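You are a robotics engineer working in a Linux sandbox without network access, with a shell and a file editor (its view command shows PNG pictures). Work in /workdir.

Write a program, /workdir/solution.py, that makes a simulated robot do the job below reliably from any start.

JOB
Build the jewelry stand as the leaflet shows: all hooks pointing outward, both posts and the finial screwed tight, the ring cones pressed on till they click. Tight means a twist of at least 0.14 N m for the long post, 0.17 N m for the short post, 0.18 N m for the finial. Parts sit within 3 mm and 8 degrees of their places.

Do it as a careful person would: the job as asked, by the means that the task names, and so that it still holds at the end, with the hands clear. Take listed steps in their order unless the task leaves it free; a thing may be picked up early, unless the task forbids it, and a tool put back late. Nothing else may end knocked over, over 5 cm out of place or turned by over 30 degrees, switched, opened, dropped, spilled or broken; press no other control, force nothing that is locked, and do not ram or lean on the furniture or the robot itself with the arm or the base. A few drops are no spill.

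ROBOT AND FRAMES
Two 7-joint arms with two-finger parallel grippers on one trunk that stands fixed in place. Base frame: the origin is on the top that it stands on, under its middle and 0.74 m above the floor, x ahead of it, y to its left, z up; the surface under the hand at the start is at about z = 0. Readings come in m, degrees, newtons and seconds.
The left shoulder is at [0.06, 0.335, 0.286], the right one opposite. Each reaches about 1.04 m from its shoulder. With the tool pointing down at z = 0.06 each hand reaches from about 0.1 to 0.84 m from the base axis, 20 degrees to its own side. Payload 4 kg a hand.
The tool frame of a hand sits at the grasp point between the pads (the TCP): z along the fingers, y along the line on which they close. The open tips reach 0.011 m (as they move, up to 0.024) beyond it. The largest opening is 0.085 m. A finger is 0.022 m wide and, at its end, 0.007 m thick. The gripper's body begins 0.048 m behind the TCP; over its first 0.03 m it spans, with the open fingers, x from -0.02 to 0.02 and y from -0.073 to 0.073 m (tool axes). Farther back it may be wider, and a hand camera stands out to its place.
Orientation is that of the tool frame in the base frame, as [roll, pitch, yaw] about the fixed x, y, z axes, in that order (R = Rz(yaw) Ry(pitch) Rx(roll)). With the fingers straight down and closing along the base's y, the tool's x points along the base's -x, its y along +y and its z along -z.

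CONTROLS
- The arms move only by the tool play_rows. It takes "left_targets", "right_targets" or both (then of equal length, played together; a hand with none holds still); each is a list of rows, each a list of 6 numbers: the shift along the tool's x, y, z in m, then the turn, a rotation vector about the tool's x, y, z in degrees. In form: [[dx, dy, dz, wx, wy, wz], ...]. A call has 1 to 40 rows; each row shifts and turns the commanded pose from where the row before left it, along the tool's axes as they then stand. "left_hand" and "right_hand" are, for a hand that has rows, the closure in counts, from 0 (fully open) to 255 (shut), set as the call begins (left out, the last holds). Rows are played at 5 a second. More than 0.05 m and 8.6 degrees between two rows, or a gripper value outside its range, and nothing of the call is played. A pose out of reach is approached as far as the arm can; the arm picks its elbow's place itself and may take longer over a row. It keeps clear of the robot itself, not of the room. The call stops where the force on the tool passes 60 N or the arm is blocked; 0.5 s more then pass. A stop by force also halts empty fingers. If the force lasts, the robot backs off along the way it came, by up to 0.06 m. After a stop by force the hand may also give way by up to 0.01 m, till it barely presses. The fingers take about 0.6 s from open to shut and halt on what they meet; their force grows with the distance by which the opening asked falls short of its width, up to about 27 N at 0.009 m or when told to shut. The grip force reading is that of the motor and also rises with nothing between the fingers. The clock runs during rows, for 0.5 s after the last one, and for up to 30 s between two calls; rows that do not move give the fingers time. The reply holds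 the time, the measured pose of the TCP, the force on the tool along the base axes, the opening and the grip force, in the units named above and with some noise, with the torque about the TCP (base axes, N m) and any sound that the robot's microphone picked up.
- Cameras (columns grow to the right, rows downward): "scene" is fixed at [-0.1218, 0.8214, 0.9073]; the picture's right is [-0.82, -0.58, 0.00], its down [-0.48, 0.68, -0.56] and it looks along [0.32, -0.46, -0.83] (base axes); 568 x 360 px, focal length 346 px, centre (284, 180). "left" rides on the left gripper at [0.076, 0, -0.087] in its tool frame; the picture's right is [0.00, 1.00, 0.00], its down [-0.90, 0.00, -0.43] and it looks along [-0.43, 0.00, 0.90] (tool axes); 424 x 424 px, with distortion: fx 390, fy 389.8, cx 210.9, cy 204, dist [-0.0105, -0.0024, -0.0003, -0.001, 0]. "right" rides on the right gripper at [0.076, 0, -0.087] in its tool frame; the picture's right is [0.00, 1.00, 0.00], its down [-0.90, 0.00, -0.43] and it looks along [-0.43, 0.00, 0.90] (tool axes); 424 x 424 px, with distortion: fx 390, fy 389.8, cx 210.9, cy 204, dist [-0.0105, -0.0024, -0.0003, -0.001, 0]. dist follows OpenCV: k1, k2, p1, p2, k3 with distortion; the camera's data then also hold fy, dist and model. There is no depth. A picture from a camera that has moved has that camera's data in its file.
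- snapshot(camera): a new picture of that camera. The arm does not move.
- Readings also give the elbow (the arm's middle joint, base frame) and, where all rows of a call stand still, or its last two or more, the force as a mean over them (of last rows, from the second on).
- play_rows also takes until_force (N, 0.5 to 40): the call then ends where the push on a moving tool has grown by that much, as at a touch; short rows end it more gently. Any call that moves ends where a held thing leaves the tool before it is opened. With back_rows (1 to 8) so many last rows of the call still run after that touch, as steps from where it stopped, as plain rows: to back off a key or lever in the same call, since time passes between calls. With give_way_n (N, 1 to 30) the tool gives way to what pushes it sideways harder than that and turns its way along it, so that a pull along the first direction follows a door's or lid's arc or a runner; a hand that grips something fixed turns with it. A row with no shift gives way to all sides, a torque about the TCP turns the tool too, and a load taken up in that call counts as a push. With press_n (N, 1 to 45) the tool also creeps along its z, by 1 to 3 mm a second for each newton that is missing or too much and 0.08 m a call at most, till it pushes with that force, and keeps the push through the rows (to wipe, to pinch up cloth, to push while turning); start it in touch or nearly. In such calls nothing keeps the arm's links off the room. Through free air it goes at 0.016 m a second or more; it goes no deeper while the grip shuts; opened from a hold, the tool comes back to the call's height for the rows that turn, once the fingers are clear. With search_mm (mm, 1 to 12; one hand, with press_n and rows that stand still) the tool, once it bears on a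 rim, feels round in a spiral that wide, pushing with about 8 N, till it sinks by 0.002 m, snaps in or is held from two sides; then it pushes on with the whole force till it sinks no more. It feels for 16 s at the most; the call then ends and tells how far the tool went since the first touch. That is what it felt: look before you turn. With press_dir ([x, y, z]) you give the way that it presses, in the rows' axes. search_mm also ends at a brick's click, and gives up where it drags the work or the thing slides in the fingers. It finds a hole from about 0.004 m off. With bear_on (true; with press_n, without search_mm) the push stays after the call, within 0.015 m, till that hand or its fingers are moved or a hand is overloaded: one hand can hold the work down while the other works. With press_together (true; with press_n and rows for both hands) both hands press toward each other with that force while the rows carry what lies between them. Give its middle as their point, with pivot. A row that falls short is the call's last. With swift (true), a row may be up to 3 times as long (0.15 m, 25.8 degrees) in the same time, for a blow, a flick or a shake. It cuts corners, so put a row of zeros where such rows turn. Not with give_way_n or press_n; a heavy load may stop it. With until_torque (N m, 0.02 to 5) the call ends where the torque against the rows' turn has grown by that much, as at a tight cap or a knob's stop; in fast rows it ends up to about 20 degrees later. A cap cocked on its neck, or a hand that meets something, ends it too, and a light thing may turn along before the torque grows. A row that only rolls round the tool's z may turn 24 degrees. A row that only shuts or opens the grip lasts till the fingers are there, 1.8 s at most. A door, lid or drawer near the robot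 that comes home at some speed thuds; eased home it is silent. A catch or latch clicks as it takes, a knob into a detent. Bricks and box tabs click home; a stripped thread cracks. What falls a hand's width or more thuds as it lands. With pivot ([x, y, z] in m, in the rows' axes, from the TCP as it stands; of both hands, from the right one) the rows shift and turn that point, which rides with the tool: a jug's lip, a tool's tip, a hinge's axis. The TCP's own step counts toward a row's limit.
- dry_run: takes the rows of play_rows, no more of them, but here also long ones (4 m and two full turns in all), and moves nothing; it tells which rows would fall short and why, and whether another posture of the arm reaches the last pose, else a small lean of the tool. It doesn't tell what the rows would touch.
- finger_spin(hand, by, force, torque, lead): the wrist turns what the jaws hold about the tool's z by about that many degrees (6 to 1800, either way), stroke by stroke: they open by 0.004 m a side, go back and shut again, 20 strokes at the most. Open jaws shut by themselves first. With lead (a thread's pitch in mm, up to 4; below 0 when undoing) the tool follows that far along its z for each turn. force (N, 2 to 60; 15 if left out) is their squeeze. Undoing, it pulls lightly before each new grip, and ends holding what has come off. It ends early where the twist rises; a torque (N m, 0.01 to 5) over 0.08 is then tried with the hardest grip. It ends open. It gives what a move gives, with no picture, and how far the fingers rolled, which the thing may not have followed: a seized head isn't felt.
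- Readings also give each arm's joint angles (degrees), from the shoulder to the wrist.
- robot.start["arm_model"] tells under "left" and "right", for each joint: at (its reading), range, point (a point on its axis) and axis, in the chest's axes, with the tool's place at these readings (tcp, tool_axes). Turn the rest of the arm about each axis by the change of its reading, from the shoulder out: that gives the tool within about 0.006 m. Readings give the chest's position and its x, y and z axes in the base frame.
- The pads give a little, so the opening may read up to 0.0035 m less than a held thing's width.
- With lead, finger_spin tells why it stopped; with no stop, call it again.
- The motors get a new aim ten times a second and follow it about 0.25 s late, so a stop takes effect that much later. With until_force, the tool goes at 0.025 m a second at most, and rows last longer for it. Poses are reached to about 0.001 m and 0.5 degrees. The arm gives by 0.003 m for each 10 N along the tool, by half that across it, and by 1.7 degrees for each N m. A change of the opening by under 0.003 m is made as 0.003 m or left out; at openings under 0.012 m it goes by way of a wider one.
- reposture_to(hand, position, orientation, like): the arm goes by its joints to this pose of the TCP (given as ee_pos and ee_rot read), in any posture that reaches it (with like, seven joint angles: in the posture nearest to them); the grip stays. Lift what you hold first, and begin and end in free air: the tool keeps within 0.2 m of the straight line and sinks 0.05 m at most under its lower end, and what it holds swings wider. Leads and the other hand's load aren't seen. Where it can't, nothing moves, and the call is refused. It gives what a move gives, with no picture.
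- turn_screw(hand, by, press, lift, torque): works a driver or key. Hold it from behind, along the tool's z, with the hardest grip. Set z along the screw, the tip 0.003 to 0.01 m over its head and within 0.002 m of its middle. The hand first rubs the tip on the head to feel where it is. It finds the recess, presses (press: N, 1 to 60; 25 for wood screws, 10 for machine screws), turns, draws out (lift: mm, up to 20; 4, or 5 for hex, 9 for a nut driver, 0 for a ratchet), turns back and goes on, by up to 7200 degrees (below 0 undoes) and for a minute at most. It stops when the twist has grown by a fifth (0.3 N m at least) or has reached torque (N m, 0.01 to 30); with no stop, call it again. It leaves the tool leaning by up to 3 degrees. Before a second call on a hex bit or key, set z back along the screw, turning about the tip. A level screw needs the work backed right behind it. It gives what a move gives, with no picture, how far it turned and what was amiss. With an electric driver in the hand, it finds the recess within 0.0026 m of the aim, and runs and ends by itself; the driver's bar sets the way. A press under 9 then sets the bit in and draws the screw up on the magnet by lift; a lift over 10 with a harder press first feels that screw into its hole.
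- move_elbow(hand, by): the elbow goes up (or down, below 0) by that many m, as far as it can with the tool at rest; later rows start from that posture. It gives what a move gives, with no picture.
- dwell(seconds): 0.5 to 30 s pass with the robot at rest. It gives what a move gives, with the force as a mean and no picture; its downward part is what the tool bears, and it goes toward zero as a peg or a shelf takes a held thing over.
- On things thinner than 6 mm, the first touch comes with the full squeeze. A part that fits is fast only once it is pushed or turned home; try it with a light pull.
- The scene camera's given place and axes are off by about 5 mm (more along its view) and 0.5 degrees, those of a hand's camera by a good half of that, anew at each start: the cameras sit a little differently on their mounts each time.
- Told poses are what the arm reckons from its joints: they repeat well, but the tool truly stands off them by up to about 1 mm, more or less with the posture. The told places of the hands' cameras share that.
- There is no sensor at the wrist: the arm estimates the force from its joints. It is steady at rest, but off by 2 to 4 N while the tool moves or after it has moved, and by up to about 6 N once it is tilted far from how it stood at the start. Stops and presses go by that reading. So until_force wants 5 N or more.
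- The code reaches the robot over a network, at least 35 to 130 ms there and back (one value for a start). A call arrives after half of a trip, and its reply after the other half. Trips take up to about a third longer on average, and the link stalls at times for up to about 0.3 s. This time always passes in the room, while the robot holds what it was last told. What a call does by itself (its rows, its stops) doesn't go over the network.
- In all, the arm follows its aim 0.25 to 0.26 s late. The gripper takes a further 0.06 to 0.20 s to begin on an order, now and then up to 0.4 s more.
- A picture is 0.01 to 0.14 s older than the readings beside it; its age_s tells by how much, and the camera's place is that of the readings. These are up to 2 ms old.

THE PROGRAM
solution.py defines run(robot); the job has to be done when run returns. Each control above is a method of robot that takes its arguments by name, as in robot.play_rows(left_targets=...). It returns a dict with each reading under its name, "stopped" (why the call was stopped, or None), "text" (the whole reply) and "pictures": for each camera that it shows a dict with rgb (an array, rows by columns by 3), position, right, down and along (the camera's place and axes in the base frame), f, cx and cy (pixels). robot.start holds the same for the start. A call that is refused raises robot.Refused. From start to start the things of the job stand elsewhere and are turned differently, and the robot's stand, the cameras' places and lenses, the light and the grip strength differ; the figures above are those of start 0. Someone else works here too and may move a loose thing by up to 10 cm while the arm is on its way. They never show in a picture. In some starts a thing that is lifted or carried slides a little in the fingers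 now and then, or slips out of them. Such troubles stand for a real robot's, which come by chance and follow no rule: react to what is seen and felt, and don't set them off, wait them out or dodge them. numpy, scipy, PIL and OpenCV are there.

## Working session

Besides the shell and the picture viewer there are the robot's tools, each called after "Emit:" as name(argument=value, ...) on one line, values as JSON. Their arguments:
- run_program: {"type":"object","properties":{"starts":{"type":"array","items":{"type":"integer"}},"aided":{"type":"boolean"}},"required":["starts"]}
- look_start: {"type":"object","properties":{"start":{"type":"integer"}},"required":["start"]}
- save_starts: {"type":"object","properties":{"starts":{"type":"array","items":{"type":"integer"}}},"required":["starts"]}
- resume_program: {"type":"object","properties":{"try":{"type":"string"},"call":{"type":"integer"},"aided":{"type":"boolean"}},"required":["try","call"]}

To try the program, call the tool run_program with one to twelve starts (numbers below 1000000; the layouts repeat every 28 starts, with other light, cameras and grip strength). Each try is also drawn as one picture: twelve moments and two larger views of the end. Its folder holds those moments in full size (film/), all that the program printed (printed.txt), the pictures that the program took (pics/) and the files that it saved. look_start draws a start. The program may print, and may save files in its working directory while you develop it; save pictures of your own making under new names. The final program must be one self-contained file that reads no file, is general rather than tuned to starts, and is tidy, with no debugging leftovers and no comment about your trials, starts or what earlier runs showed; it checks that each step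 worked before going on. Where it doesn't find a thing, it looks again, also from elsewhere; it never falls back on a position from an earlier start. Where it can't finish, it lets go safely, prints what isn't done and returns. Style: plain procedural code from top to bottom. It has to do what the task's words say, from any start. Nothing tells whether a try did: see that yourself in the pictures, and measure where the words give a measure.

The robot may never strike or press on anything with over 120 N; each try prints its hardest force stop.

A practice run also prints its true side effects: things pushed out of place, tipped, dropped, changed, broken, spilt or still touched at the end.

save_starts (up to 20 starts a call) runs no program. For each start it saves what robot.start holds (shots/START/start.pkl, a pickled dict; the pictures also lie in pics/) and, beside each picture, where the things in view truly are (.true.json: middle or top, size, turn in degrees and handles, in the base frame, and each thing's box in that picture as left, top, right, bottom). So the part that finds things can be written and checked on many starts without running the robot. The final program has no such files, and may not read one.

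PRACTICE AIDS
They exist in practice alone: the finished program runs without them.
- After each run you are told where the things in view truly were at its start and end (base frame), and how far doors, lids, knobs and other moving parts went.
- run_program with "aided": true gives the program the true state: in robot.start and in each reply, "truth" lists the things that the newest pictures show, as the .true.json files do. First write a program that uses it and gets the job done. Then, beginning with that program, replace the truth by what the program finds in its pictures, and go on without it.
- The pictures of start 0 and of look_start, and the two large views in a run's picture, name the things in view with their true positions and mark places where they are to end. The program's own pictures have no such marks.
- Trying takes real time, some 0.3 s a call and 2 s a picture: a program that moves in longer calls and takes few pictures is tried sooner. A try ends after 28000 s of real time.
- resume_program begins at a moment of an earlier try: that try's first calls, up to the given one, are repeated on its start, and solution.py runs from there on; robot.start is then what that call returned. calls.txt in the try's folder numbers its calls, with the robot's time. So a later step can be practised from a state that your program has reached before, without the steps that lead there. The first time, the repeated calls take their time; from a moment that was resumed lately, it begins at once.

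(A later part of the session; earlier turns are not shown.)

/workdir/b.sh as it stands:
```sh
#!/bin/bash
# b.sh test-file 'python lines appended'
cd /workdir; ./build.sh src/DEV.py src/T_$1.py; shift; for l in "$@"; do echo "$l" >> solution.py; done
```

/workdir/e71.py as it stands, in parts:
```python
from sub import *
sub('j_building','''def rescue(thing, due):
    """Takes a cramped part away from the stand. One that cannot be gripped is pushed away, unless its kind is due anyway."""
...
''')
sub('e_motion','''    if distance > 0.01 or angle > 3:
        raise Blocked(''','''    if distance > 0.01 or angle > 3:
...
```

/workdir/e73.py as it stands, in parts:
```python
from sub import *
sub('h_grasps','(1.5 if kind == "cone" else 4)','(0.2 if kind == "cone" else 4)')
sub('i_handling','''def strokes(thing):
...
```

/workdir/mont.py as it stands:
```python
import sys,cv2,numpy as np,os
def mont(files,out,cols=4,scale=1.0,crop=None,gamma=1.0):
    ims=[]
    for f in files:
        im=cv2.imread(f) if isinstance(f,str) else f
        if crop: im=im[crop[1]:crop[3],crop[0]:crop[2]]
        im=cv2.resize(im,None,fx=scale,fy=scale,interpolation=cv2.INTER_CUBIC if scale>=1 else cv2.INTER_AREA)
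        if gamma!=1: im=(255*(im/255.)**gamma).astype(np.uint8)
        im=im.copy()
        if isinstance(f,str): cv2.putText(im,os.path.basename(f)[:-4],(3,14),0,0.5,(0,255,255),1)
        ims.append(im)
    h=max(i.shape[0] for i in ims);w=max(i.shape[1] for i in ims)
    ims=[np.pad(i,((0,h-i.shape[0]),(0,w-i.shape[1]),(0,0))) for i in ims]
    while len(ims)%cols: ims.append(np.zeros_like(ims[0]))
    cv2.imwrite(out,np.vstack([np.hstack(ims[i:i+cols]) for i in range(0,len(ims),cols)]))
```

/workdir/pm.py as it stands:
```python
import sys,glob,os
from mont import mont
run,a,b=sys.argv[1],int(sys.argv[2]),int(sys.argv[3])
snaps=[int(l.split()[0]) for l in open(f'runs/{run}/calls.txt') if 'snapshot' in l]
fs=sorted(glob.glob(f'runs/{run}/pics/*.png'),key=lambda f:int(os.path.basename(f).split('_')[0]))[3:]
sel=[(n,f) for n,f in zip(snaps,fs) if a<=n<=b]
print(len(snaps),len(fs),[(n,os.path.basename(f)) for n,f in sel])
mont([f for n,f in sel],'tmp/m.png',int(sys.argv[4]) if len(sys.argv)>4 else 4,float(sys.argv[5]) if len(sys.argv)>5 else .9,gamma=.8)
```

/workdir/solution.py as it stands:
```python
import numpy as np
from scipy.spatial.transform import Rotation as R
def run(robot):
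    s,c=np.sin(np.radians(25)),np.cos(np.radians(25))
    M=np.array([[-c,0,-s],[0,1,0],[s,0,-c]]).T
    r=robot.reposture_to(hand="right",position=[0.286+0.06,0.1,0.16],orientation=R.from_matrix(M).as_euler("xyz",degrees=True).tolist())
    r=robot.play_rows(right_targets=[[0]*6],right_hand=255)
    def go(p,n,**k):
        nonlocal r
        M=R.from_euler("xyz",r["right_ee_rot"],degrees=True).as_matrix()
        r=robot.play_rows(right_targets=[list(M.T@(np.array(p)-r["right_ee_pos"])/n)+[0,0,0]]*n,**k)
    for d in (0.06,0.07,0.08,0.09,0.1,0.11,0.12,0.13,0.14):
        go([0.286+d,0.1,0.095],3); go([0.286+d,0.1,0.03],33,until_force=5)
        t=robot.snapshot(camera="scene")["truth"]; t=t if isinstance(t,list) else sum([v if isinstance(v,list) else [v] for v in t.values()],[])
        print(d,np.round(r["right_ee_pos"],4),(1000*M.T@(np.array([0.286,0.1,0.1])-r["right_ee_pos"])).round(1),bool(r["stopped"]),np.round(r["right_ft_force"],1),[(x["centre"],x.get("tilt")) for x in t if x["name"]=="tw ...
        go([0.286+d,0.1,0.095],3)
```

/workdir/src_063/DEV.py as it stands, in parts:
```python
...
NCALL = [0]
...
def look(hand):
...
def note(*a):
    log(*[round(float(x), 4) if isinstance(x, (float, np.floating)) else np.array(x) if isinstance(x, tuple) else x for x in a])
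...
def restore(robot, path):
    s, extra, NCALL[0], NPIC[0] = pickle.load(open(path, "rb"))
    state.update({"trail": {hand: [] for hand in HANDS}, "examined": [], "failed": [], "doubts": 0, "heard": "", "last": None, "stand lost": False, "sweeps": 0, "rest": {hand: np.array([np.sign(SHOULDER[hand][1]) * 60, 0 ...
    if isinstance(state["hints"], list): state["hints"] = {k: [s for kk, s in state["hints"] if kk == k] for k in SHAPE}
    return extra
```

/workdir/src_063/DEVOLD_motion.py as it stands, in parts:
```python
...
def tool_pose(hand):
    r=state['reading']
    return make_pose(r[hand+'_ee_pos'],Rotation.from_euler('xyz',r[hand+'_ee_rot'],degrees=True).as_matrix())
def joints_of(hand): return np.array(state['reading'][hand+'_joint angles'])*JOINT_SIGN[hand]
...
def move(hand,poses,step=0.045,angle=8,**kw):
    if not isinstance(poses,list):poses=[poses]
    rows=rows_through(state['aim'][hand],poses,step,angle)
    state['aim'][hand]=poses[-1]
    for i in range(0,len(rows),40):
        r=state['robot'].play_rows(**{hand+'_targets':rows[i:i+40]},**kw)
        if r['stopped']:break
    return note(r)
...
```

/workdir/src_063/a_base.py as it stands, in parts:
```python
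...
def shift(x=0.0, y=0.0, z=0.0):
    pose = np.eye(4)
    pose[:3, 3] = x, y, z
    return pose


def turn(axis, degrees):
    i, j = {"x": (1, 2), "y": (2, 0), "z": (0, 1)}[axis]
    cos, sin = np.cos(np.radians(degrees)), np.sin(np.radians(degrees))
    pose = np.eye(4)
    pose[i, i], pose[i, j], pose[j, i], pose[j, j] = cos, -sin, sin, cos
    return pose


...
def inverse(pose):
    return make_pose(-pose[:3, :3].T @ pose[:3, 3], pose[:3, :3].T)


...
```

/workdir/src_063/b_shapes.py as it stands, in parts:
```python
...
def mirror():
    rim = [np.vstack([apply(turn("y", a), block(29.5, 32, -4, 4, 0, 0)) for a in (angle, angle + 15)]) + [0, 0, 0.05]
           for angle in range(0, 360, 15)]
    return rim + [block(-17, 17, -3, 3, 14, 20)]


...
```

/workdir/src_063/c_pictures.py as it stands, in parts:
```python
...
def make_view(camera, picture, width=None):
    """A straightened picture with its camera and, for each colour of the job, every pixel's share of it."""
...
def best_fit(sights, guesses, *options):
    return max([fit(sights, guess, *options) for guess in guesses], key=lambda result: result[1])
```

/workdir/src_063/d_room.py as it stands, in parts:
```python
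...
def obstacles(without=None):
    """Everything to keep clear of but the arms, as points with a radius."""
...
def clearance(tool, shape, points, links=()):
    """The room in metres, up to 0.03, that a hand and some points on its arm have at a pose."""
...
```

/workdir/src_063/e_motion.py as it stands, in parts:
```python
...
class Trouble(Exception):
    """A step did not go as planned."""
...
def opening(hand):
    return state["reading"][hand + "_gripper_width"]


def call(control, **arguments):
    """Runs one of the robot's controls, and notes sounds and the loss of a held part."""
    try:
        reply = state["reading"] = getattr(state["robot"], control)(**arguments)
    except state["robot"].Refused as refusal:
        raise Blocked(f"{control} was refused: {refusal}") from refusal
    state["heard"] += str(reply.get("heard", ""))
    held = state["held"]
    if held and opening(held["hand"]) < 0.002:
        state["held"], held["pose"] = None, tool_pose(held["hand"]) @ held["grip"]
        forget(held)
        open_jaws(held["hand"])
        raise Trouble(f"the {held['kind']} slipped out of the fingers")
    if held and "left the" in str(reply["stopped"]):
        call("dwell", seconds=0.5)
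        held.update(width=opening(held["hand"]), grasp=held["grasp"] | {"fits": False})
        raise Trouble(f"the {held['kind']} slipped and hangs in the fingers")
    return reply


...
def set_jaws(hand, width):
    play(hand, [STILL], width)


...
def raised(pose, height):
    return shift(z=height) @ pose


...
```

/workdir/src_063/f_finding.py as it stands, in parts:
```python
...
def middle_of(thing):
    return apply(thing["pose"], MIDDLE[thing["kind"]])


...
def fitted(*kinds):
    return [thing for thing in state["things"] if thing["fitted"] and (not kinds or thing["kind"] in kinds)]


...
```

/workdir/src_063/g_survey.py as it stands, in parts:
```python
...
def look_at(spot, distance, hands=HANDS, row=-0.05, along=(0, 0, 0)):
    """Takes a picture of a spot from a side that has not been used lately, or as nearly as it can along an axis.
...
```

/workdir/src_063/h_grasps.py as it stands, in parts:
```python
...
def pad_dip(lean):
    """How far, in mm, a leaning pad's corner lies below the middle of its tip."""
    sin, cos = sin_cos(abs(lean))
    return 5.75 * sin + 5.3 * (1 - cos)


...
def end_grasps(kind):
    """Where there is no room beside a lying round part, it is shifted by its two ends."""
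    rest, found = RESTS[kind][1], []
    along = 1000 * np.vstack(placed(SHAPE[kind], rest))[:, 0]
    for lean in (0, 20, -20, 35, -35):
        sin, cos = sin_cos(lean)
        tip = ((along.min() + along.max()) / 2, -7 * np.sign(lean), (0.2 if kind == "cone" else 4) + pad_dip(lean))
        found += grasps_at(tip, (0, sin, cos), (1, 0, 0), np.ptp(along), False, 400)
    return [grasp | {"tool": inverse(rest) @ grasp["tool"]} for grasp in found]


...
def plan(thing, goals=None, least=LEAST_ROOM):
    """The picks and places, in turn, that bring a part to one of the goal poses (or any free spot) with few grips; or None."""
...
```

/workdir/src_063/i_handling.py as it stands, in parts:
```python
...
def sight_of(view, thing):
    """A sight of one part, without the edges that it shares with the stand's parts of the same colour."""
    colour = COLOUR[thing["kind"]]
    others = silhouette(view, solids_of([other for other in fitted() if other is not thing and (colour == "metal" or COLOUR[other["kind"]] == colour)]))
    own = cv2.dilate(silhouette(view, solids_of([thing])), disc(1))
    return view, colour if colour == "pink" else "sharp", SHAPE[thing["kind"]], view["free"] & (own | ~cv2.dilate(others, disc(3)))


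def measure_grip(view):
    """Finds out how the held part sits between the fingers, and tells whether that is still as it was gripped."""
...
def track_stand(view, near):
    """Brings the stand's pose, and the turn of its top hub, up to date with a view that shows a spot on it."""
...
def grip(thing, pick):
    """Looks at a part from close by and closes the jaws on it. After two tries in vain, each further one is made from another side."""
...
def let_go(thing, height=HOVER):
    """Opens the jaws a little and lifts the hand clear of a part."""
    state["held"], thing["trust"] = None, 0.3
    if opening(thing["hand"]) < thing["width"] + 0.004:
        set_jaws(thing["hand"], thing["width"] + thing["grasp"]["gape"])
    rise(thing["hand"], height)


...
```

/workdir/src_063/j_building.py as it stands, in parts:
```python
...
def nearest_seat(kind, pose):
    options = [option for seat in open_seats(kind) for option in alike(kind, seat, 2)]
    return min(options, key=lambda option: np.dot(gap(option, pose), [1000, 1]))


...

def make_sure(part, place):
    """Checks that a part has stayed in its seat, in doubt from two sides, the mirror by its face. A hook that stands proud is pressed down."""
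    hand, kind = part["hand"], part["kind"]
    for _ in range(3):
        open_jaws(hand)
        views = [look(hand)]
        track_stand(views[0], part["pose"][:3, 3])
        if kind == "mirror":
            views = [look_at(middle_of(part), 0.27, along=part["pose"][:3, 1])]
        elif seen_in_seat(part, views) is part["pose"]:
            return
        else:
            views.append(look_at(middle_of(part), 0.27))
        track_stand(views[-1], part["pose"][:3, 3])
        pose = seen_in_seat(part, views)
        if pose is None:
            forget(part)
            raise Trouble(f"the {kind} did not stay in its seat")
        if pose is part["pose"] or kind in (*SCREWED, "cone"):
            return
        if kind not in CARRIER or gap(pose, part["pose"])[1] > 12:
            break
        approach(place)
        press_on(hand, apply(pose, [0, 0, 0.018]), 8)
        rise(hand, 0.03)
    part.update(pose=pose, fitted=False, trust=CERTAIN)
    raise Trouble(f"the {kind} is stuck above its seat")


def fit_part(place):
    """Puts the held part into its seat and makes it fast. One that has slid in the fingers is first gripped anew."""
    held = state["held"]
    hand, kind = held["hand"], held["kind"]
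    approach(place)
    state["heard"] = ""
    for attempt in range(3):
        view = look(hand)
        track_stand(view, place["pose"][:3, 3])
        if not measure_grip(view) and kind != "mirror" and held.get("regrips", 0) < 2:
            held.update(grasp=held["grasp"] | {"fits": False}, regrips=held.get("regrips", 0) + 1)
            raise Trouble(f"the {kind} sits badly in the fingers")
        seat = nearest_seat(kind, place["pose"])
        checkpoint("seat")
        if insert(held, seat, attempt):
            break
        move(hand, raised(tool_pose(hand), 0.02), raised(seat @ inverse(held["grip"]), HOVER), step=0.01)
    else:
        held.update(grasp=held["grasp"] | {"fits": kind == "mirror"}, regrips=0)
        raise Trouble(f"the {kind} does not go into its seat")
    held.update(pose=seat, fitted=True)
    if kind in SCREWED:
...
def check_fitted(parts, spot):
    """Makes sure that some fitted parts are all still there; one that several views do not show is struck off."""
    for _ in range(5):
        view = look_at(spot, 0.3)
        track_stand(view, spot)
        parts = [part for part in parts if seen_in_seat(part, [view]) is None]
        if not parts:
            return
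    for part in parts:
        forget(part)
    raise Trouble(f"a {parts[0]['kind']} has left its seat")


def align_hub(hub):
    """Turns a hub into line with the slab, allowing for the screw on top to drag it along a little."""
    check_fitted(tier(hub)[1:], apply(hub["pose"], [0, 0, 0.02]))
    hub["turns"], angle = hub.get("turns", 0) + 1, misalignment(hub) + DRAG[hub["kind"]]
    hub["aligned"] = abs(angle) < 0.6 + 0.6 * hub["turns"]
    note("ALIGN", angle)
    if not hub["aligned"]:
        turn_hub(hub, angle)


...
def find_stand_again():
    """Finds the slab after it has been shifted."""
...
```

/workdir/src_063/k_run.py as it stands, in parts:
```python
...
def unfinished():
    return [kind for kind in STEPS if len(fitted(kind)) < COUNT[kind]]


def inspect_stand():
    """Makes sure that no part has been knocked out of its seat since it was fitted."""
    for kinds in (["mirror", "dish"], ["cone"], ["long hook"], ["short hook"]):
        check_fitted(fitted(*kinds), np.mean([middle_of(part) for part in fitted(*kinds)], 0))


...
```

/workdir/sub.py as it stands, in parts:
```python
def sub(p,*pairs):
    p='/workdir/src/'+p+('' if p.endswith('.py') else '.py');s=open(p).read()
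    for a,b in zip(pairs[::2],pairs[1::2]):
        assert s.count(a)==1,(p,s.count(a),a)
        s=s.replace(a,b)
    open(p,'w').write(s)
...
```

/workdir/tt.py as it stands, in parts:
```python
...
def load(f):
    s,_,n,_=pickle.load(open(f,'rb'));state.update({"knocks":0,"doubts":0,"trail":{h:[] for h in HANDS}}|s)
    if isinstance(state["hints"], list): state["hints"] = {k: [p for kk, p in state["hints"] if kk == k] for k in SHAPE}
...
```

```bash
cd /workdir && cat > e1.py <<'E'
from sub import *
sub('e_motion','''grasp=held["grasp"] | {"fits": False})
        raise Trouble(f"the {held['kind']} slipped and hangs''','''grasp=held["grasp"] | {"fits": held["kind"] == "mirror"})
        raise Trouble(f"the {held['kind']} slipped and hangs''')
sub('h_grasps','''-7 * np.sign(lean), (0.2 if kind == "cone" else 4) + pad_dip(lean))''','''-8 * np.sign(lean), (1.5 if kind == "cone" else 4) + pad_dip(lean))''',
'''np.ptp(along), False, 400)''','''np.ptp(along), False, 400 + 300 * (abs(lean) > 30))''')
sub('j_building','''def make_sure(part, place):''','''def follow_stand(view, near):
    """Tracks the stand in a view or, if that fails, finds it from farther off."""
    try:
        track_stand(view, near)
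    except Trouble:
        find_stand_again()


def make_sure(part, place):''',
'''        track_stand(views[0], part["pose"][:3, 3])''','''        follow_stand(views[0], part["pose"][:3, 3])''',
'''        track_stand(views[-1], part["pose"][:3, 3])''','''        follow_stand(views[-1], part["pose"][:3, 3])''',
'''        view = look_at(spot, 0.3)
        track_stand(view, spot)''','''        view = look_at(spot, 0.3)
        follow_stand(view, spot)''',
'''def fit_part(place):''','''def settle_mirror(seat):
    """Stands the held mirror on the slab between loose jaws and grips it anew, so that it is upright in the hand."""
    held = state["held"]
    hand, pose = held["hand"], shift(*state["slab"]["pose"][:3, :3] @ [0.06, -0.012, 0]) @ seat
    tool = pose @ held["grasp"]["tool"]
    if held["width"] > 0.01 or clearance(tool, OPEN_HAND, obstacles()) < 0.005:
        return
    move(hand, raised(tool, HOVER), step=0.012)
    move(hand, raised(tool, -0.01), step=0.0015, until_force=5)
    set_jaws(hand, 0.014)
    move(hand, tool, step=0.003)
    set_jaws(hand, 0)
    view = look(hand)
    guesses = [pose @ shift(x=offset / 1000) for offset in range(-24, 25, 3)]
    pose, match, _ = best_fit([(view, "sharp", SHAPE["mirror"], view["free"])], guesses, (3, 0.3, 0.1, 0.2, 0.05, 0.2), pose)
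    note("SETTLED", match, (inverse(guesses[8]) @ pose)[:3, 3], gap(guesses[8], pose))
    held.update(grip=inverse(view["tool"]) @ pose, width=opening(hand))
    move(hand, raised(tool, 0.04), raised(seat @ inverse(held["grip"]), 0.04), step=0.012)


def fit_part(place):''',
'''        if not measure_grip(view) and kind != "mirror" and held.get("regrips", 0) < 2:
            held.update(grasp=held["grasp"] | {"fits": False}, regrips=held.get("regrips", 0) + 1)
            raise Trouble(f"the {kind} sits badly in the fingers")
        seat = nearest_seat(kind, place["pose"])
''','''        as_gripped, seat = measure_grip(view), nearest_seat(kind, place["pose"])
        if kind == "mirror" and (attempt or not as_gripped):
            settle_mirror(seat)
        elif not as_gripped and held.get("regrips", 0) < 2:
            held.update(grasp=held["grasp"] | {"fits": False}, regrips=held.get("regrips", 0) + 1)
            raise Trouble(f"the {kind} sits badly in the fingers")
''',
'''def align_hub(hub):''','''def straighten_mirror(mirror):
    """The mirror has play in its slot. If it has come to lean, the jaws close on it once to set it upright."""
    view = look_at(middle_of(mirror), 0.3, along=mirror["pose"][:3, 0])
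    follow_stand(view, mirror["pose"][:3, 3])
    seat = mirror["pose"]
    pose, match, _ = best_fit([sight_of(view, mirror)], [seat @ turn("x", lean) for lean in (0, 4, -4)], (0.5, 0.5, 0.5, 4, 0.5, 0.5), seat)
    note("LEAN", match, gap(pose, seat))
    if steps := match > 0.6 and gap(pose, seat)[1] > 2.5 and mirror.get("nudges", 0) < 2 and plan(mirror, [seat]):
        mirror["nudges"] = mirror.get("nudges", 0) + 1
        grip(mirror, steps[0])
        let_go(mirror)
        raise Trouble("the mirror leaned in its slot")


def align_hub(hub):''')
sub('k_run','''    for kinds in (["mirror", "dish"]''','''    straighten_mirror(fitted("mirror")[0])
    for kinds in (["mirror", "dish"]''')
E
python e1.py; sed -n 186,221p src/c_pictures.py; cat src/DEV.py | head -53; cat src/T_a.py; sed -n 60,100p runs/063_start2802/calls.txt | awk '{printf "%s:%s:%s  ", $1,$2,$4}'; cat runs/063_start2802/printed.txt | head -20; ls runs/064_start2802/c*.pkl
```

```text
def fit(sights, pose, play, frame=None, reaches=(8, 5, 3, 2)):
    """Moves a pose until the outlines of its solids lie on the edges in the pictures.

    A sight is a view, a colour, solids and a mask of the usable pixels. The play tells how far the pose may be off, in
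    millimetres along and degrees about the axes of the frame (by default level axes at the pose).
    Returns the pose, the share of the outline in sight that matches, and the share that is in sight."""
    frame = shift(*pose[:3, 3]) if frame is None else frame
    play = np.r_[np.array(play[:3]) / 1000, np.radians(play[3:])]
    local, twist = inverse(frame) @ pose, np.zeros(6)
    for reach in (*reaches, 0):
        pose = frame @ twist_pose(twist) @ local
        centre = frame[:3, 3] + frame[:3, :3] @ twist[:3]
        slopes, misses, total, shown = [np.zeros((0, 6))], [np.zeros(0)], 0, []
        for view, colour, solids, free in sights:
            points, pixels, normals, share = contour(view, placed(solids, pose), free)
            if colour == "sharp" and any(solids is SHAPE[kind] for kind in HOOKS):
                points, pixels, normals = map(np.vstack, zip((points, pixels, normals), creases(view, apply(pose, HOOK_BLOCK), free)))
            total += len(points)
            shown.append(share)
            if len(points):
                miss, found = find_edges(view, colour, pixels, normals, reach or 2)
                points, pixels, normals = points[found], pixels[found], normals[found]
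                pull = np.array([((project(view, points + 1e-5 * axis) - pixels) * normals).sum(1) for axis in np.eye(3)]).T / 1e-5
                slopes.append(np.c_[pull @ frame[:3, :3], np.cross(points - centre, pull) @ frame[:3, :3]] * play)
                misses.append(miss[found])
        slopes, misses, step = np.vstack(slopes), np.concatenate(misses), np.zeros(6)
        if not reach:
            return pose, (np.abs(misses) < 1.3).sum() / max(total, 8), max(shown)
        for _ in range(4):
            weights = 1 / (1 + ((misses - slopes @ step) / max(0.5, reach / 4)) ** 2)
            step = np.linalg.solve(slopes.T @ (slopes * weights[:, None]) + 2 * np.eye(6), slopes.T @ (weights * misses) - 2 * twist / play)
        twist = twist + step * play


def best_fit(sights, guesses, *options):
    return max([fit(sights, guess, *options) for guess in guesses], key=lambda result: result[1])


# ======== development only
import pickle, time, traceback
LOG = open("log.txt", "w")
def log(*a):
    with np.printoptions(precision=4, suppress=True, linewidth=200):
        print("%7.1f" % state["reading"]["time"], *a, file=LOG, flush=True)
_call, _look = call, look
NCALL = [0]
def call(control, **arguments):
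    NCALL[0] += 1
    try:
        r = _call(control, **arguments)
    except Blocked as e:
        NCALL[0] -= 1
        log("  REFUSED", control, np.round(arguments.get("position", 0), 3), np.round(arguments.get("like", 0)), "from", np.round(state["reading"].get(str(arguments.get("hand")) + "_joint angles", 0)), e)
        raise
    except Trouble as e:
        log("  #%d DROP" % NCALL[0], control, [l for l in state["reading"]["text"].split("\n") if "stopped" in l or "heard" in l or "width" in l or "ee_pos" in l])
        raise
    h = arguments.get("hand") or ("left" if "left_targets" in arguments else "right")
    o = {k: v for k, v in arguments.items() if not k.endswith("targets") and k not in ("position", "orientation", "like", "hand")}
    extra = [l for l in r["text"].split("\n") if l and not l.startswith(("time", "left_", "right_", "chest")) and "joints allow" not in l]
    extra = [l.replace("the commanded pose now lies on the row's line, as far along as the tool got", "").replace("the force on the tool changed by as much as was asked", "FORCE") for l in extra]
    o = {k.replace("until_", "u").replace("left_", "").replace("right_", ""): v for k, v in o.items() if k != "press_dir"}
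    dq = np.abs(np.array(r[h + "_joint angles"]) - arguments["like"]).max().round() if "like" in arguments else ""
    log("  #%d" % NCALL[0], control[:6], h[0], o or "", r[h + "_ee_pos"], "F", r[h + "_ft_force"], "w", r[h + "_gripper_width"], dq, extra or "")
    return r
NPIC = [0]
def look(hand):
    NCALL[0] += 1
    r = state["robot"].snapshot(camera=hand)
    p = r["pictures"][hand]
    NPIC[0] += 1
    state["truth"] = r.get("truth")
    log("  #%d" % NCALL[0], "picture", NPIC[0], hand)
    pickle.dump({"hand": hand, "picture": p, "width": opening(hand), "truth": r.get("truth"),
                 "state": {k: state[k] for k in ("table tint", "mount", "mount error", "things", "held")}}, open("v%03d.pkl" % NPIC[0], "wb"))
    view, held = make_view(hand, p, opening(hand)), state["held"]
    if held:
        held["pose"] = view["tool"] @ held["grip"]
    return view | {"n": NPIC[0]}
def note(*a):
    log(*[round(float(x), 4) if isinstance(x, (float, np.floating)) else np.array(x) if isinstance(x, tuple) else x for x in a])
def checkpoint(name, **extra):
    log("CHECKPOINT", name, NCALL[0])
    pickle.dump(({k: v for k, v in state.items() if k != "robot"}, extra, NCALL[0], NPIC[0]), open("c%04d.pkl" % NCALL[0], "wb"))
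def restore(robot, path):
    s, extra, NCALL[0], NPIC[0] = pickle.load(open(path, "rb"))
    state.update({"trail": {hand: [] for hand in HANDS}, "examined": [], "failed": [], "doubts": 0, "heard": "", "last": None, "stand lost": False, "sweeps": 0, "rest": {hand: np.array([np.sign(SHOULDER[hand][1]) * 60, 0, 0, 70, 0, 100, 0]) for hand in HANDS}} | s, robot=robot)
    if isinstance(state["hints"], list): state["hints"] = {k: [s for kk, s in state["hints"] if kk == k] for k in SHAPE}
    return extra
RESUME = None
def run(robot):
    t0, left = time.time(), []
    try:
        if RESUME:
            restore(robot, RESUME)
        else:
            survey(begin(robot))
            note("FOUND", {k: n for k in SHAPE for n in [sum(t["kind"] == k for t in state["things"])] if n != COUNT[k]})
        while True:
            try:
                build()
                note("HUBS", [misalignment(h) for h in fitted("six-way hub", "four-way hub")])
                break
            except Trouble as e:
                kind = (unfinished() or ["look"])[0]
                log("GAVE UP", e)
                left.append(kind)
                break
        checkpoint("leave")
        leave()
    except Exception:
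        log(traceback.format_exc())
        left.append("CRASH")
    checkpoint("end")
    print(left, round(state["reading"]["time"]), round(time.time() - t0), __import__("resource").getrusage(0).ru_maxrss // 1024, "MB")
60:153.4:play_rows  61:154.9:play_rows  62:157.8:play_rows  63:160.1:reposture_to  64:162.3:reposture_to  65:162.3:snapshot  66:165.7:play_rows  67:167.1:play_rows  68:168.0:play_rows  69:169.8:play_rows  70:173.1:reposture_to  71:175.7:reposture_to  72:176.7:play_rows  73:176.7:snapshot  74:181.9:play_rows  75:184.1:play_rows  76:185.3:play_rows  77:188.2:play_rows  78:190.2:reposture_to  79:190.2:snapshot  80:193.6:play_rows  81:194.9:play_rows  82:196.1:play_rows  83:213.3:play_rows  84:214.7:play_rows  85:214.7:snapshot  86:218.9:play_rows  87:220.3:play_rows  88:221.7:play_rows  89:238.9:play_rows  90:240.4:play_rows  91:240.5:snapshot  92:244.3:play_rows  93:245.7:play_rows  94:247.2:play_rows  95:263.3:play_rows  96:265.2:play_rows  97:266.4:reposture_to  98:266.4:snapshot  99:269.6:play_rows  100:270.9:play_rows  At the mirror: the mirror does not go into its seat.
At the mirror: the mirror does not go into its seat.
At the mirror: the mirror does not go into its seat.
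At the mirror: the mirror did not stay in its seat.
At the mirror: the stand does not look as expected.
At the long hook: the long hook slipped out of the fingers.
At the long hook: the long hook slipped out of the fingers.
At the short hook: the short hook slipped out of the fingers.
At the short hook: the short hook slipped out of the fingers.
At the short hook: there was no way to fit a short hook.
At the short hook: the finial does not look as expected.
At the short hook: the short hook is not where it was.
At the finial: a mirror has left its seat.
At the mirror: there was no way to fit a mirror.
At the mirror: a mirror was missing.
At the mirror: there was no way to fit a mirror.
At the mirror: a mirror was missing.
At the mirror: there was no way to fit a mirror.
At the mirror: a mirror was missing.
At the mirror: there was no way to fit a mirror.
runs/064_start2802/c0045.pkl
runs/064_start2802/c0052.pkl
runs/064_start2802/c0059.pkl
runs/064_start2802/c0067.pkl
runs/064_start2802/c0071.pkl
runs/064_start2802/c0077.pkl
runs/064_start2802/c0079.pkl
runs/064_start2802/c0088.pkl
```

```bash
cd /workdir && cat > t78.py <<'E'
exec(open('tt.py').read())
from PIL import Image
load('runs/064_start2802/c0077.pkl')
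h=state['held']; print(h and (h['kind'],h['hand'],[i for i,g in enumerate(GRASPS['mirror']) if np.allclose(g['tool'],h['grasp']['tool'])]), tool_pose('right').round(3))
p=json.load(open(f'runs/063_start2802/pics/092_right.json')); p['rgb']=np.array(Image.open(f'runs/063_start2802/pics/092_right.png').convert('RGB'))
print(make_view('right',p,.085)['tool'].round(3))
E
python t78.py
./b.sh a 'RESUME="/workdir/runs/064_start2802/c0077.pkl"' '_rs=restore' 'def restore(robot,path): _rs(robot,path); state["reading"]=robot.start' '_unf=unfinished' 'def unfinished(): return [k for k in _unf() if k in ("mirror",)]' 'def inspect_stand(): straighten_mirror(fitted("mirror")[0])'
```

```text
('mirror', 'left', [0]) [[ 0.515 -0.853  0.088  0.234]
 [-0.84  -0.522 -0.15  -0.632]
 [ 0.174  0.003 -0.985  0.51 ]
 [ 0.     0.     0.     1.   ]]
[[ 0.204  0.979  0.002  0.317]
 [ 0.979 -0.204  0.003  0.071]
 [ 0.004  0.001 -1.     0.138]
 [ 0.     0.     0.     1.   ]]
2360 solution.py
```

Emit:
resume_program(try="063_start2802", call=78, aided=true)

```text
start 2802: the program ran to its end; ended at 348 s after 198 calls; force stops 0; side effects: jt mirror is still touched; picture: runs/068_start2802/film.png
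truly, at the start (base frame, m): marble slab middle [0.285, -0.148, 0.016], turned -90.0 degrees; earring dish middle [0.146, 0.033, 0.013], turned -146.0 degrees; two-sided mirror middle [0.318, 0.07, 0.041], turned -101.0 degrees; six-way hub middle [0.495, -0.368, 0.013], turned -84.0 degrees; long hook middle [0.442, -0.141, 0.007], turned 123.0 degrees; long hook middle [0.172, -0.574, 0.007], turned -71.0 degrees; long hook middle [0.512, -0.481, 0.007], turned -128.0 degrees; long hook middle [0.161, -0.376, 0.007], turned -158.0 degrees; four-way hub middle [0.5, 0.172, 0.013], turned 76.0 degrees; short hook middle [0.155, 0.308, 0.007], turned 79.0 degrees; ring cone middle [0.406, -0.273, 0.008], turned 98.0 degrees; ring cone middle [0.149, -0.344, 0.008], turned -69.0 degrees; ring cone middle [0.246, -0.554, 0.008], turned -38.0 degrees; long post middle [0.482, -0.217, 0.054], turned -85.0 degrees; short post middle [0.458, 0.057, 0.013], turned 69.0 degrees; finial middle [0.258, -0.361, 0.014], turned -174.0 degrees
truly, at the end (base frame, m): marble slab middle [0.285, -0.148, 0.016], turned -90.0 degrees; earring dish middle [0.146, 0.033, 0.013], turned -146.0 degrees; two-sided mirror middle [0.33, -0.06, 0.101], turned -90.0 degrees; six-way hub middle [0.495, -0.368, 0.013], turned -84.0 degrees; long hook middle [0.442, -0.141, 0.007], turned 123.0 degrees; long hook middle [0.136, -0.2, 0.007], turned -9.0 degrees; long hook middle [0.172, -0.574, 0.007], turned -71.0 degrees; long hook middle [0.512, -0.481, 0.007], turned -128.0 degrees; long hook middle [0.229, -0.684, 0.007], turned -120.0 degrees; four-way hub middle [0.5, 0.172, 0.013], turned 76.0 degrees; short hook middle [0.155, 0.308, 0.007], turned 79.0 degrees; ring cone middle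 [0.406, -0.273, 0.008], turned 98.0 degrees; ring cone middle [0.42, -0.456, 0.008], turned 176.0 degrees; ring cone middle [0.246, -0.554, 0.008], turned -38.0 degrees; long post middle [0.482, -0.217, 0.054], turned -85.0 degrees; short post middle [0.458, 0.057, 0.013], turned 69.0 degrees
While leaving: there is nowhere to put the mirror.
While leaving: there is nowhere to put the mirror.
While leaving: there is nowhere to put the mirror.
['mirror'] 348 197 99 MB
```

```bash
cd /workdir && cut -c1-190 runs/068_start2802/log.txt | head -70; python pm.py 068_start2802 0 200 4 .8
```

```text
  190.2 CHECKPOINT mirror 77
  190.2   REFUSED reposture_to [ 0.332 -0.048  0.157] [54. 30.  0. 95.  0. 55. 35.] from [-16.  -0.   4.  70.   0. 100.  61.] reposture_to was refused: it found no way there; nothing moved
  193.1   #78 repost l  [0.4875, 0.1974, 0.3418] F [0.3, 0.3, -0.3] w 0.0848 1.0 
  193.1   REFUSED reposture_to [ 0.332 -0.048  0.157] [54. 30.  0. 95.  0. 55. 35.] from [18. 15.  1. 83.  1. 77. 48.] reposture_to was refused: it found no way there; nothing moved
  194.8   #79 repost l  [0.4383, 0.0572, 0.249] F [0.0, 0.9, -0.1] w 0.0848 0.0 
  194.8   REFUSED reposture_to [ 0.332 -0.048  0.157] [54. 30.  0. 95.  0. 55. 35.] from [36. 23. -0. 89.  1. 66. 42.] reposture_to was refused: it found no way there; nothing moved
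  194.8   REFUSED reposture_to [ 0.392 -0.001  0.203] [45. 26. -0. 92.  1. 60. 38.] from [36. 23. -0. 89.  1. 66. 42.] reposture_to was refused: it found no way there; nothing moved
  194.8 travel reposture_to was refused: it found no way there; nothing moved
  194.8   REFUSED reposture_to [0.359 0.032 0.218] [ 45.  20.   0. 100.   1.  60.  38.] from [36. 23. -0. 89.  1. 66. 42.] reposture_to was refused: it found no way there; nothing moved
  194.8   REFUSED reposture_to [0.4   0.042 0.233] [41. 21. -0. 94.  1. 63. 40.] from [36. 23. -0. 89.  1. 66. 42.] reposture_to was refused: it found no way there; nothing moved
  194.8   REFUSED reposture_to [0.42  0.05  0.241] [38. 22. -0. 92.  1. 65. 41.] from [36. 23. -0. 89.  1. 66. 42.] reposture_to was refused: it found no way there; nothing moved
  196.0   #80 repost l  [0.4295, 0.0533, 0.2448] F [-1.1, -0.7, 0.0] w 0.0848 1.0 
  196.0   REFUSED reposture_to [0.42  0.05  0.241] [38. 22. -0. 92.  1. 65. 41.] from [37. 22. -1. 90.  1. 65. 41.] reposture_to was refused: it found no way there; nothing moved
  196.0 travel reposture_to was refused: it found no way there; nothing moved
  196.0   REFUSED reposture_to [0.406 0.029 0.238] [41. 23.  0. 91.  1. 65. 40.] from [37. 22. -1. 90.  1. 65. 41.] reposture_to was refused: it found no way there; nothing moved
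  196.0   REFUSED reposture_to [0.418 0.041 0.241] [39. 23. -0. 91.  1. 65. 41.] from [37. 22. -1. 90.  1. 65. 41.] reposture_to was refused: it found no way there; nothing moved
  196.0   REFUSED reposture_to [0.424 0.048 0.243] [38. 22. -0. 91.  1. 65. 41.] from [37. 22. -1. 90.  1. 65. 41.] reposture_to was refused: it found no way there; nothing moved
  196.0   REFUSED reposture_to [0.427 0.051 0.244] [37. 22. -1. 90.  1. 65. 41.] from [37. 22. -1. 90.  1. 65. 41.] reposture_to was refused: it found no way there; nothing moved
  196.0 travel reposture_to was refused: it found no way there; nothing moved
  196.0 TROUBLE the left arm finds no clear way
  196.0 CHECKPOINT mirror 80
  196.0 GROWN 0.12 0.02 1
  200.8   #81 repost l  [0.5208, 0.2533, 0.2649] F [0.5, -0.4, -0.3] w 0.0848 0.0 
  200.8   REFUSED reposture_to [ 0.332 -0.048  0.157] [  54.   30.    0.   95.    0.   55. -145.] from [ 21.  23.   1.  88.  17.  70. -15.] reposture_to was refused: it found no way there; n
  204.9   #82 repost l  [0.4549, 0.0828, 0.2065] F [0.3, 0.7, 0.6] w 0.0848 2.0 
  204.9   REFUSED reposture_to [ 0.332 -0.048  0.157] [  54.   30.    0.   95.    0.   55. -145.] from [ 38.  27.   2.  92.   8.  62. -78.] reposture_to was refused: it found no way there; n
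  204.9   REFUSED reposture_to [0.4   0.012 0.181] [  46.   28.    1.   94.    4.   58. -112.] from [ 38.  27.   2.  92.   8.  62. -78.] reposture_to was refused: it found no way there; noth
  204.9   REFUSED reposture_to [0.429 0.046 0.194] [ 42.  28.   2.  93.   6.  60. -95.] from [ 38.  27.   2.  92.   8.  62. -78.] reposture_to was refused: it found no way there; nothing mov
  204.9 travel reposture_to was refused: it found no way there; nothing moved
  204.9   REFUSED reposture_to [0.36  0.049 0.197] [  46.   21.    0.  102.    5.   57. -112.] from [ 38.  27.   2.  92.   8.  62. -78.] reposture_to was refused: it found no way there; noth
  204.9   REFUSED reposture_to [0.409 0.063 0.202] [ 42.  24.   1.  97.   6.  60. -95.] from [ 38.  27.   2.  92.   8.  62. -78.] reposture_to was refused: it found no way there; nothing mov
  206.5   #83 repost l  [0.4321, 0.0728, 0.2051] F [-0.3, 0.1, -0.6] w 0.0848 1.0 
  206.5   REFUSED reposture_to [0.409 0.063 0.202] [ 42.  24.   1.  97.   6.  60. -95.] from [ 41.  25.   3.  94.   6.  61. -86.] reposture_to was refused: it found no way there; nothing mov
  206.5   REFUSED reposture_to [0.421 0.068 0.204] [ 42.  24.   2.  96.   6.  60. -91.] from [ 41.  25.   3.  94.   6.  61. -86.] reposture_to was refused: it found no way there; nothing mov
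  206.5 travel reposture_to was refused: it found no way there; nothing moved
  206.5   REFUSED reposture_to [0.408 0.043 0.209] [  43.   25.    0.   94.    6.   61. -101.] from [ 41.  25.   3.  94.   6.  61. -86.] reposture_to was refused: it found no way there; noth
  206.5   REFUSED reposture_to [0.421 0.058 0.207] [ 42.  25.   1.  94.   6.  61. -94.] from [ 41.  25.   3.  94.   6.  61. -86.] reposture_to was refused: it found no way there; nothing mov
  207.8   #84 repost l  [0.4274, 0.0663, 0.2063] F [0.1, -0.1, -0.3] w 0.0848 1.0 
  207.8   REFUSED reposture_to [0.421 0.058 0.207] [ 42.  25.   1.  94.   6.  61. -94.] from [ 42.  25.   3.  94.   6.  61. -89.] reposture_to was refused: it found no way there; nothing mov
  207.8   REFUSED reposture_to [0.424 0.063 0.207] [ 42.  25.   2.  94.   6.  61. -91.] from [ 42.  25.   3.  94.   6.  61. -89.] reposture_to was refused: it found no way there; nothing mov
  207.8 travel reposture_to was refused: it found no way there; nothing moved
  207.8 TROUBLE the left arm finds no clear way
  207.8 CHECKPOINT mirror 84
  207.8 TROUBLE there is nowhere to put the mirror
  207.8 CHECKPOINT mirror 84
  207.8 GROWN 0.12 0.02 1
  207.8   REFUSED reposture_to [ 0.215 -0.004  0.18 ] [ 36.  41.  -0.  97. -35.  84.  71.] from [ 42.  25.   3.  94.   6.  61. -89.] reposture_to was refused: it found no way there; nothing 
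  207.8   REFUSED reposture_to [0.307 0.045 0.162] [ 39.  33.   2.  96. -15.  73.  -9.] from [ 42.  25.   3.  94.   6.  61. -89.] reposture_to was refused: it found no way there; nothing mov
  207.8   REFUSED reposture_to [0.367 0.06  0.176] [ 40.  29.   2.  95.  -5.  67. -49.] from [ 42.  25.   3.  94.   6.  61. -89.] reposture_to was refused: it found no way there; nothing mov
  207.8   REFUSED reposture_to [0.397 0.065 0.189] [ 41.  27.   3.  95.   1.  64. -69.] from [ 42.  25.   3.  94.   6.  61. -89.] reposture_to was refused: it found no way there; nothing mov
  207.8 travel reposture_to was refused: it found no way there; nothing moved
  207.8 GROWN 0.12 0.02 1
  207.8 GROWN 0.12 0.014 1
  207.8 GROWN 0.12 0.014 1
  217.6   #85 repost l  [0.4972, 0.0259, 0.3045] F [-0.7, 0.6, 0.3] w 0.0848 3.0 
  217.6   REFUSED reposture_to [ 0.332 -0.048  0.156] [54. 30.  0. 95.  0. 55. 35.] from [33. 20. -3. 86.  2. 58. 48.] reposture_to was refused: it found no way there; nothing moved
  217.6   REFUSED reposture_to [ 0.42  -0.025  0.226] [44. 25. -2. 91.  1. 56. 41.] from [33. 20. -3. 86.  2. 58. 48.] reposture_to was refused: it found no way there; nothing moved
  217.6   REFUSED reposture_to [ 0.461 -0.002  0.265] [38. 22. -2. 88.  1. 57. 45.] from [33. 20. -3. 86.  2. 58. 48.] reposture_to was refused: it found no way there; nothing moved
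  218.6   #86 repost l  [0.4801, 0.0111, 0.2845] F [0.0, 0.1, 0.7] w 0.0853 1.0 
  218.6   REFUSED reposture_to [ 0.461 -0.002  0.265] [38. 22. -2. 88.  1. 57. 45.] from [34. 21. -4. 87.  2. 58. 46.] reposture_to was refused: it found no way there; nothing moved
  218.6 travel reposture_to was refused: it found no way there; nothing moved
  218.6   REFUSED reposture_to [ 0.444 -0.004  0.268] [41. 21.  0. 88. -0. 59. 45.] from [34. 21. -4. 87.  2. 58. 46.] reposture_to was refused: it found no way there; nothing moved
  219.7   #87 repost l  [0.4617, 0.0033, 0.2765] F [-0.7, 1.1, 0.4] w 0.0853 2.0 
  219.7   REFUSED reposture_to [ 0.444 -0.004  0.268] [41. 21.  0. 88. -0. 59. 45.] from [36. 21. -4. 88.  2. 58. 44.] reposture_to was refused: it found no way there; nothing moved
  219.7   REFUSED reposture_to [ 0.454 -0.     0.272] [39. 21. -2. 88.  1. 59. 45.] from [36. 21. -4. 88.  2. 58. 44.] reposture_to was refused: it found no way there; nothing moved
  219.7   REFUSED reposture_to [0.458 0.002 0.274] [37. 21. -3. 88.  2. 58. 44.] from [36. 21. -4. 88.  2. 58. 44.] reposture_to was refused: it found no way there; nothing moved
  219.7 travel reposture_to was refused: it found no way there; nothing moved
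  219.7 TROUBLE the left arm finds no clear way
  219.7 CHECKPOINT mirror 87
  219.7 GROWN 0.12 0.02 1
24 0 []Traceback (most recent call last):
  File "/workdir/pm.py", line 8, in <module>
    mont([f for n,f in sel],'tmp/m.png',int(sys.argv[4]) if len(sys.argv)>4 else 4,float(sys.argv[5]) if len(sys.argv)>5 else .9,gamma=.8)
    ~~~~^^^^^^^^^^^^^^^^^^^^^^^^^^^^^^^^^^^^^^^^^^^^^^^^^^^^^^^^^^^^^^^^^^^^^^^^^^^^^^^^^^^^^^^^^^^^^^^^^^^^^^^^^^^^^^^^^^^^^^^^^^^^^^^^^^
  File "/workdir/mont.py", line 12, in mont
    h=max(i.shape[0] for i in ims);w=max(i.shape[1] for i in ims)
ValueError: max() iterable argument is empty
```

```bash
cd /workdir && cat > mk2802.sh <<'E'
./b.sh a 'RESUME="/workdir/runs/064_start2802/c0077.pkl"' '_rs=restore' 'def restore(robot,path): _rs(robot,path); state["reading"]=robot.start; state["held"]["hand"]="right"; state["parked"]={"left"}; state["rest"]["left"]=joints_of("left"); NCALL[0]=78' '_unf=unfinished' 'def unfinished(): return [k for k in _unf() if k in ("mirror",)]' 'def inspect_stand(): straighten_mirror(fitted("mirror")[0])'
E
bash mk2802.sh
```

```text
2360 solution.py
```

Emit:
resume_program(try="063_start2802", call=78, aided=true)

```text
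start 2802: the program ran to its end; ended at 233 s after 22 calls; force stops 0; side effects: none; picture: runs/069_start2802/film.png
truly, at the start (base frame, m): marble slab middle [0.285, -0.148, 0.016], turned -90.0 degrees; earring dish middle [0.146, 0.033, 0.013], turned -146.0 degrees; two-sided mirror middle [0.318, 0.07, 0.041], turned -101.0 degrees; six-way hub middle [0.495, -0.368, 0.013], turned -84.0 degrees; long hook middle [0.442, -0.141, 0.007], turned 123.0 degrees; long hook middle [0.172, -0.574, 0.007], turned -71.0 degrees; long hook middle [0.512, -0.481, 0.007], turned -128.0 degrees; long hook middle [0.161, -0.376, 0.007], turned -158.0 degrees; four-way hub middle [0.5, 0.172, 0.013], turned 76.0 degrees; short hook middle [0.155, 0.308, 0.007], turned 79.0 degrees; ring cone middle [0.406, -0.273, 0.008], turned 98.0 degrees; ring cone middle [0.149, -0.344, 0.008], turned -69.0 degrees; ring cone middle [0.246, -0.554, 0.008], turned -38.0 degrees; long post middle [0.482, -0.217, 0.054], turned -85.0 degrees; short post middle [0.458, 0.057, 0.013], turned 69.0 degrees; finial middle [0.258, -0.361, 0.014], turned -174.0 degrees
truly, at the end (base frame, m): marble slab middle [0.285, -0.148, 0.016], turned -90.0 degrees; earring dish middle [0.146, 0.033, 0.013], turned -146.0 degrees; two-sided mirror middle [0.331, -0.048, 0.059], turned -90.0 degrees; six-way hub middle [0.495, -0.368, 0.013], turned -84.0 degrees; long hook middle [0.442, -0.141, 0.007], turned 123.0 degrees; long hook middle [0.136, -0.2, 0.007], turned -9.0 degrees; long hook middle [0.172, -0.574, 0.007], turned -71.0 degrees; long hook middle [0.512, -0.481, 0.007], turned -128.0 degrees; long hook middle [0.229, -0.684, 0.007], turned -120.0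 degrees; four-way hub middle [0.5, 0.172, 0.013], turned 76.0 degrees; short hook middle [0.351, 0.216, 0.007], turned 142.0 degrees; short hook middle [0.155, 0.308, 0.007], turned 79.0 degrees; ring cone middle [0.406, -0.273, 0.008], turned 98.0 degrees; ring cone middle [0.42, -0.456, 0.008], turned 176.0 degrees; ring cone middle [0.246, -0.554, 0.008], turned -38.0 degrees; long post middle [0.482, -0.217, 0.054], turned -85.0 degrees
[] 233 46 142 MB
```

```bash
cd /workdir && cut -c1-170 runs/069_start2802/log.txt | grep -v REFUSED | head -50; python -c "
from mont import mont; import glob
mont(sorted(glob.glob('runs/069_start2802/pics/*.png'))[-8:],'tmp/m.png',4,.8,gamma=.8)"
```

```text
  190.2 CHECKPOINT mirror 78
  191.0   #79 repost r  [0.3313, -0.0478, 0.1567] F [2.5, -1.5, 0.1] w 0.0081 2.0 
  191.0   #80 picture 26 right
  191.0 stand 0.8158 [-0.0011 -0.0001  0.0002] -0.1058
  191.0 grip mirror 0.6266 [0.0001 0.0001 0.0254] 0.1693
  194.5   #81 play_r r  [0.3185, -0.1085, 0.1558] F [1.8, -1.4, -1.4] w 0.0081  
  200.7   #82 play_r r {'uforce': 5} [0.3192, -0.1087, 0.1175] F [-1.3, -1.3, 0.6] w 0.0081  ['stopped in row 28 (right hand): FORCE; ']
  202.2   #83 play_r r {'hand': 213} [0.3192, -0.1087, 0.1175] F [-1.0, -1.2, 0.1] w 0.014  
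  204.3   #84 play_r r  [0.3182, -0.1085, 0.096] F [-0.7, -1.3, -0.6] w 0.014  
  205.5   #85 play_r r {'hand': 255} [0.3181, -0.1087, 0.096] F [-0.8, -1.4, -0.6] w 0.0081  
  205.5   #86 picture 27 right
  205.5 SETTLED 0.9862 [ 0.0009 -0.0004 -0.    ] [0.001 0.174]
  208.7   #87 play_r r  [0.3304, -0.0468, 0.1365] F [1.4, -2.4, 1.0] w 0.0081  
  208.7 CHECKPOINT seat 87
  209.7   #88 play_r r  [0.3304, -0.048, 0.1244] F [0.4, -0.8, 0.4] w 0.0081  
  211.1   #89 play_r r {'uforce': 8} [0.3311, -0.0474, 0.1139] F [0.0, 0.4, 1.4] w 0.0081  
  214.5   #90 play_r r {'uforce': 7} [0.3308, -0.0474, 0.0957] F [-2.6, -0.9, 2.8] w 0.0081  ['stopped in row 13 (right hand): FORCE; ']
  214.5 at [ 0.0006 -0.     -0.0005]
  214.5 at [ 0.0006 -0.     -0.0005]
  214.5 at [ 0.0006 -0.     -0.0005]
  214.5 at [ 0.0006 -0.     -0.0005]
  215.5   #91 play_r r {'hand': 201} [0.3308, -0.0474, 0.0957] F [-2.7, -1.1, 2.6] w 0.0181  
  217.2   #92 play_r r  [0.3309, -0.047, 0.1562] F [-0.1, -0.2, -0.2] w 0.0181  
  218.6   #93 play_r r {'hand': 0} [0.3307, -0.0467, 0.156] F [0.4, -0.8, -0.7] w 0.0853  
  218.6   #94 picture 28 right
  218.6 stand 0.8118 [0.     0.0001 0.0003] -0.0515
  221.7   #95 repost r  [0.2243, -0.0507, 0.1953] F [0.9, 0.2, 0.3] w 0.0853 3.0 
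  221.7   #96 picture 29 right
  221.7 stand 0.8841 [-0.0001 -0.0001 -0.0001] 0.2018
  221.7 sits mirror 0.7598 stuck 0.7153 [ 0.0024 -0.      0.0022] 4.1564
  221.7 CHECKPOINT finial 96
  225.9   #97 repost r  [0.3062, 0.0792, 0.2132] F [1.4, -1.9, 1.0] w 0.0853 1.0 
  225.9   #98 picture 30 right
  225.9 stand 0.7915 [-0.     -0.0007 -0.0001] -0.2225
  225.9 LEAN 0.6211 [0.0003 0.3252]
  225.9 HUBS []
  225.9 CHECKPOINT leave 98
  229.8   #99 repost r  [0.4975, -0.3388, 0.3753] F [0.3, -2.4, 0.3] w 0.0853 0.0 
  233.4   #100 repost r  [0.2344, -0.6327, 0.5097] F [-0.2, -2.3, 0.6] w 0.0853 9.0 
  233.4 CHECKPOINT end 100
```

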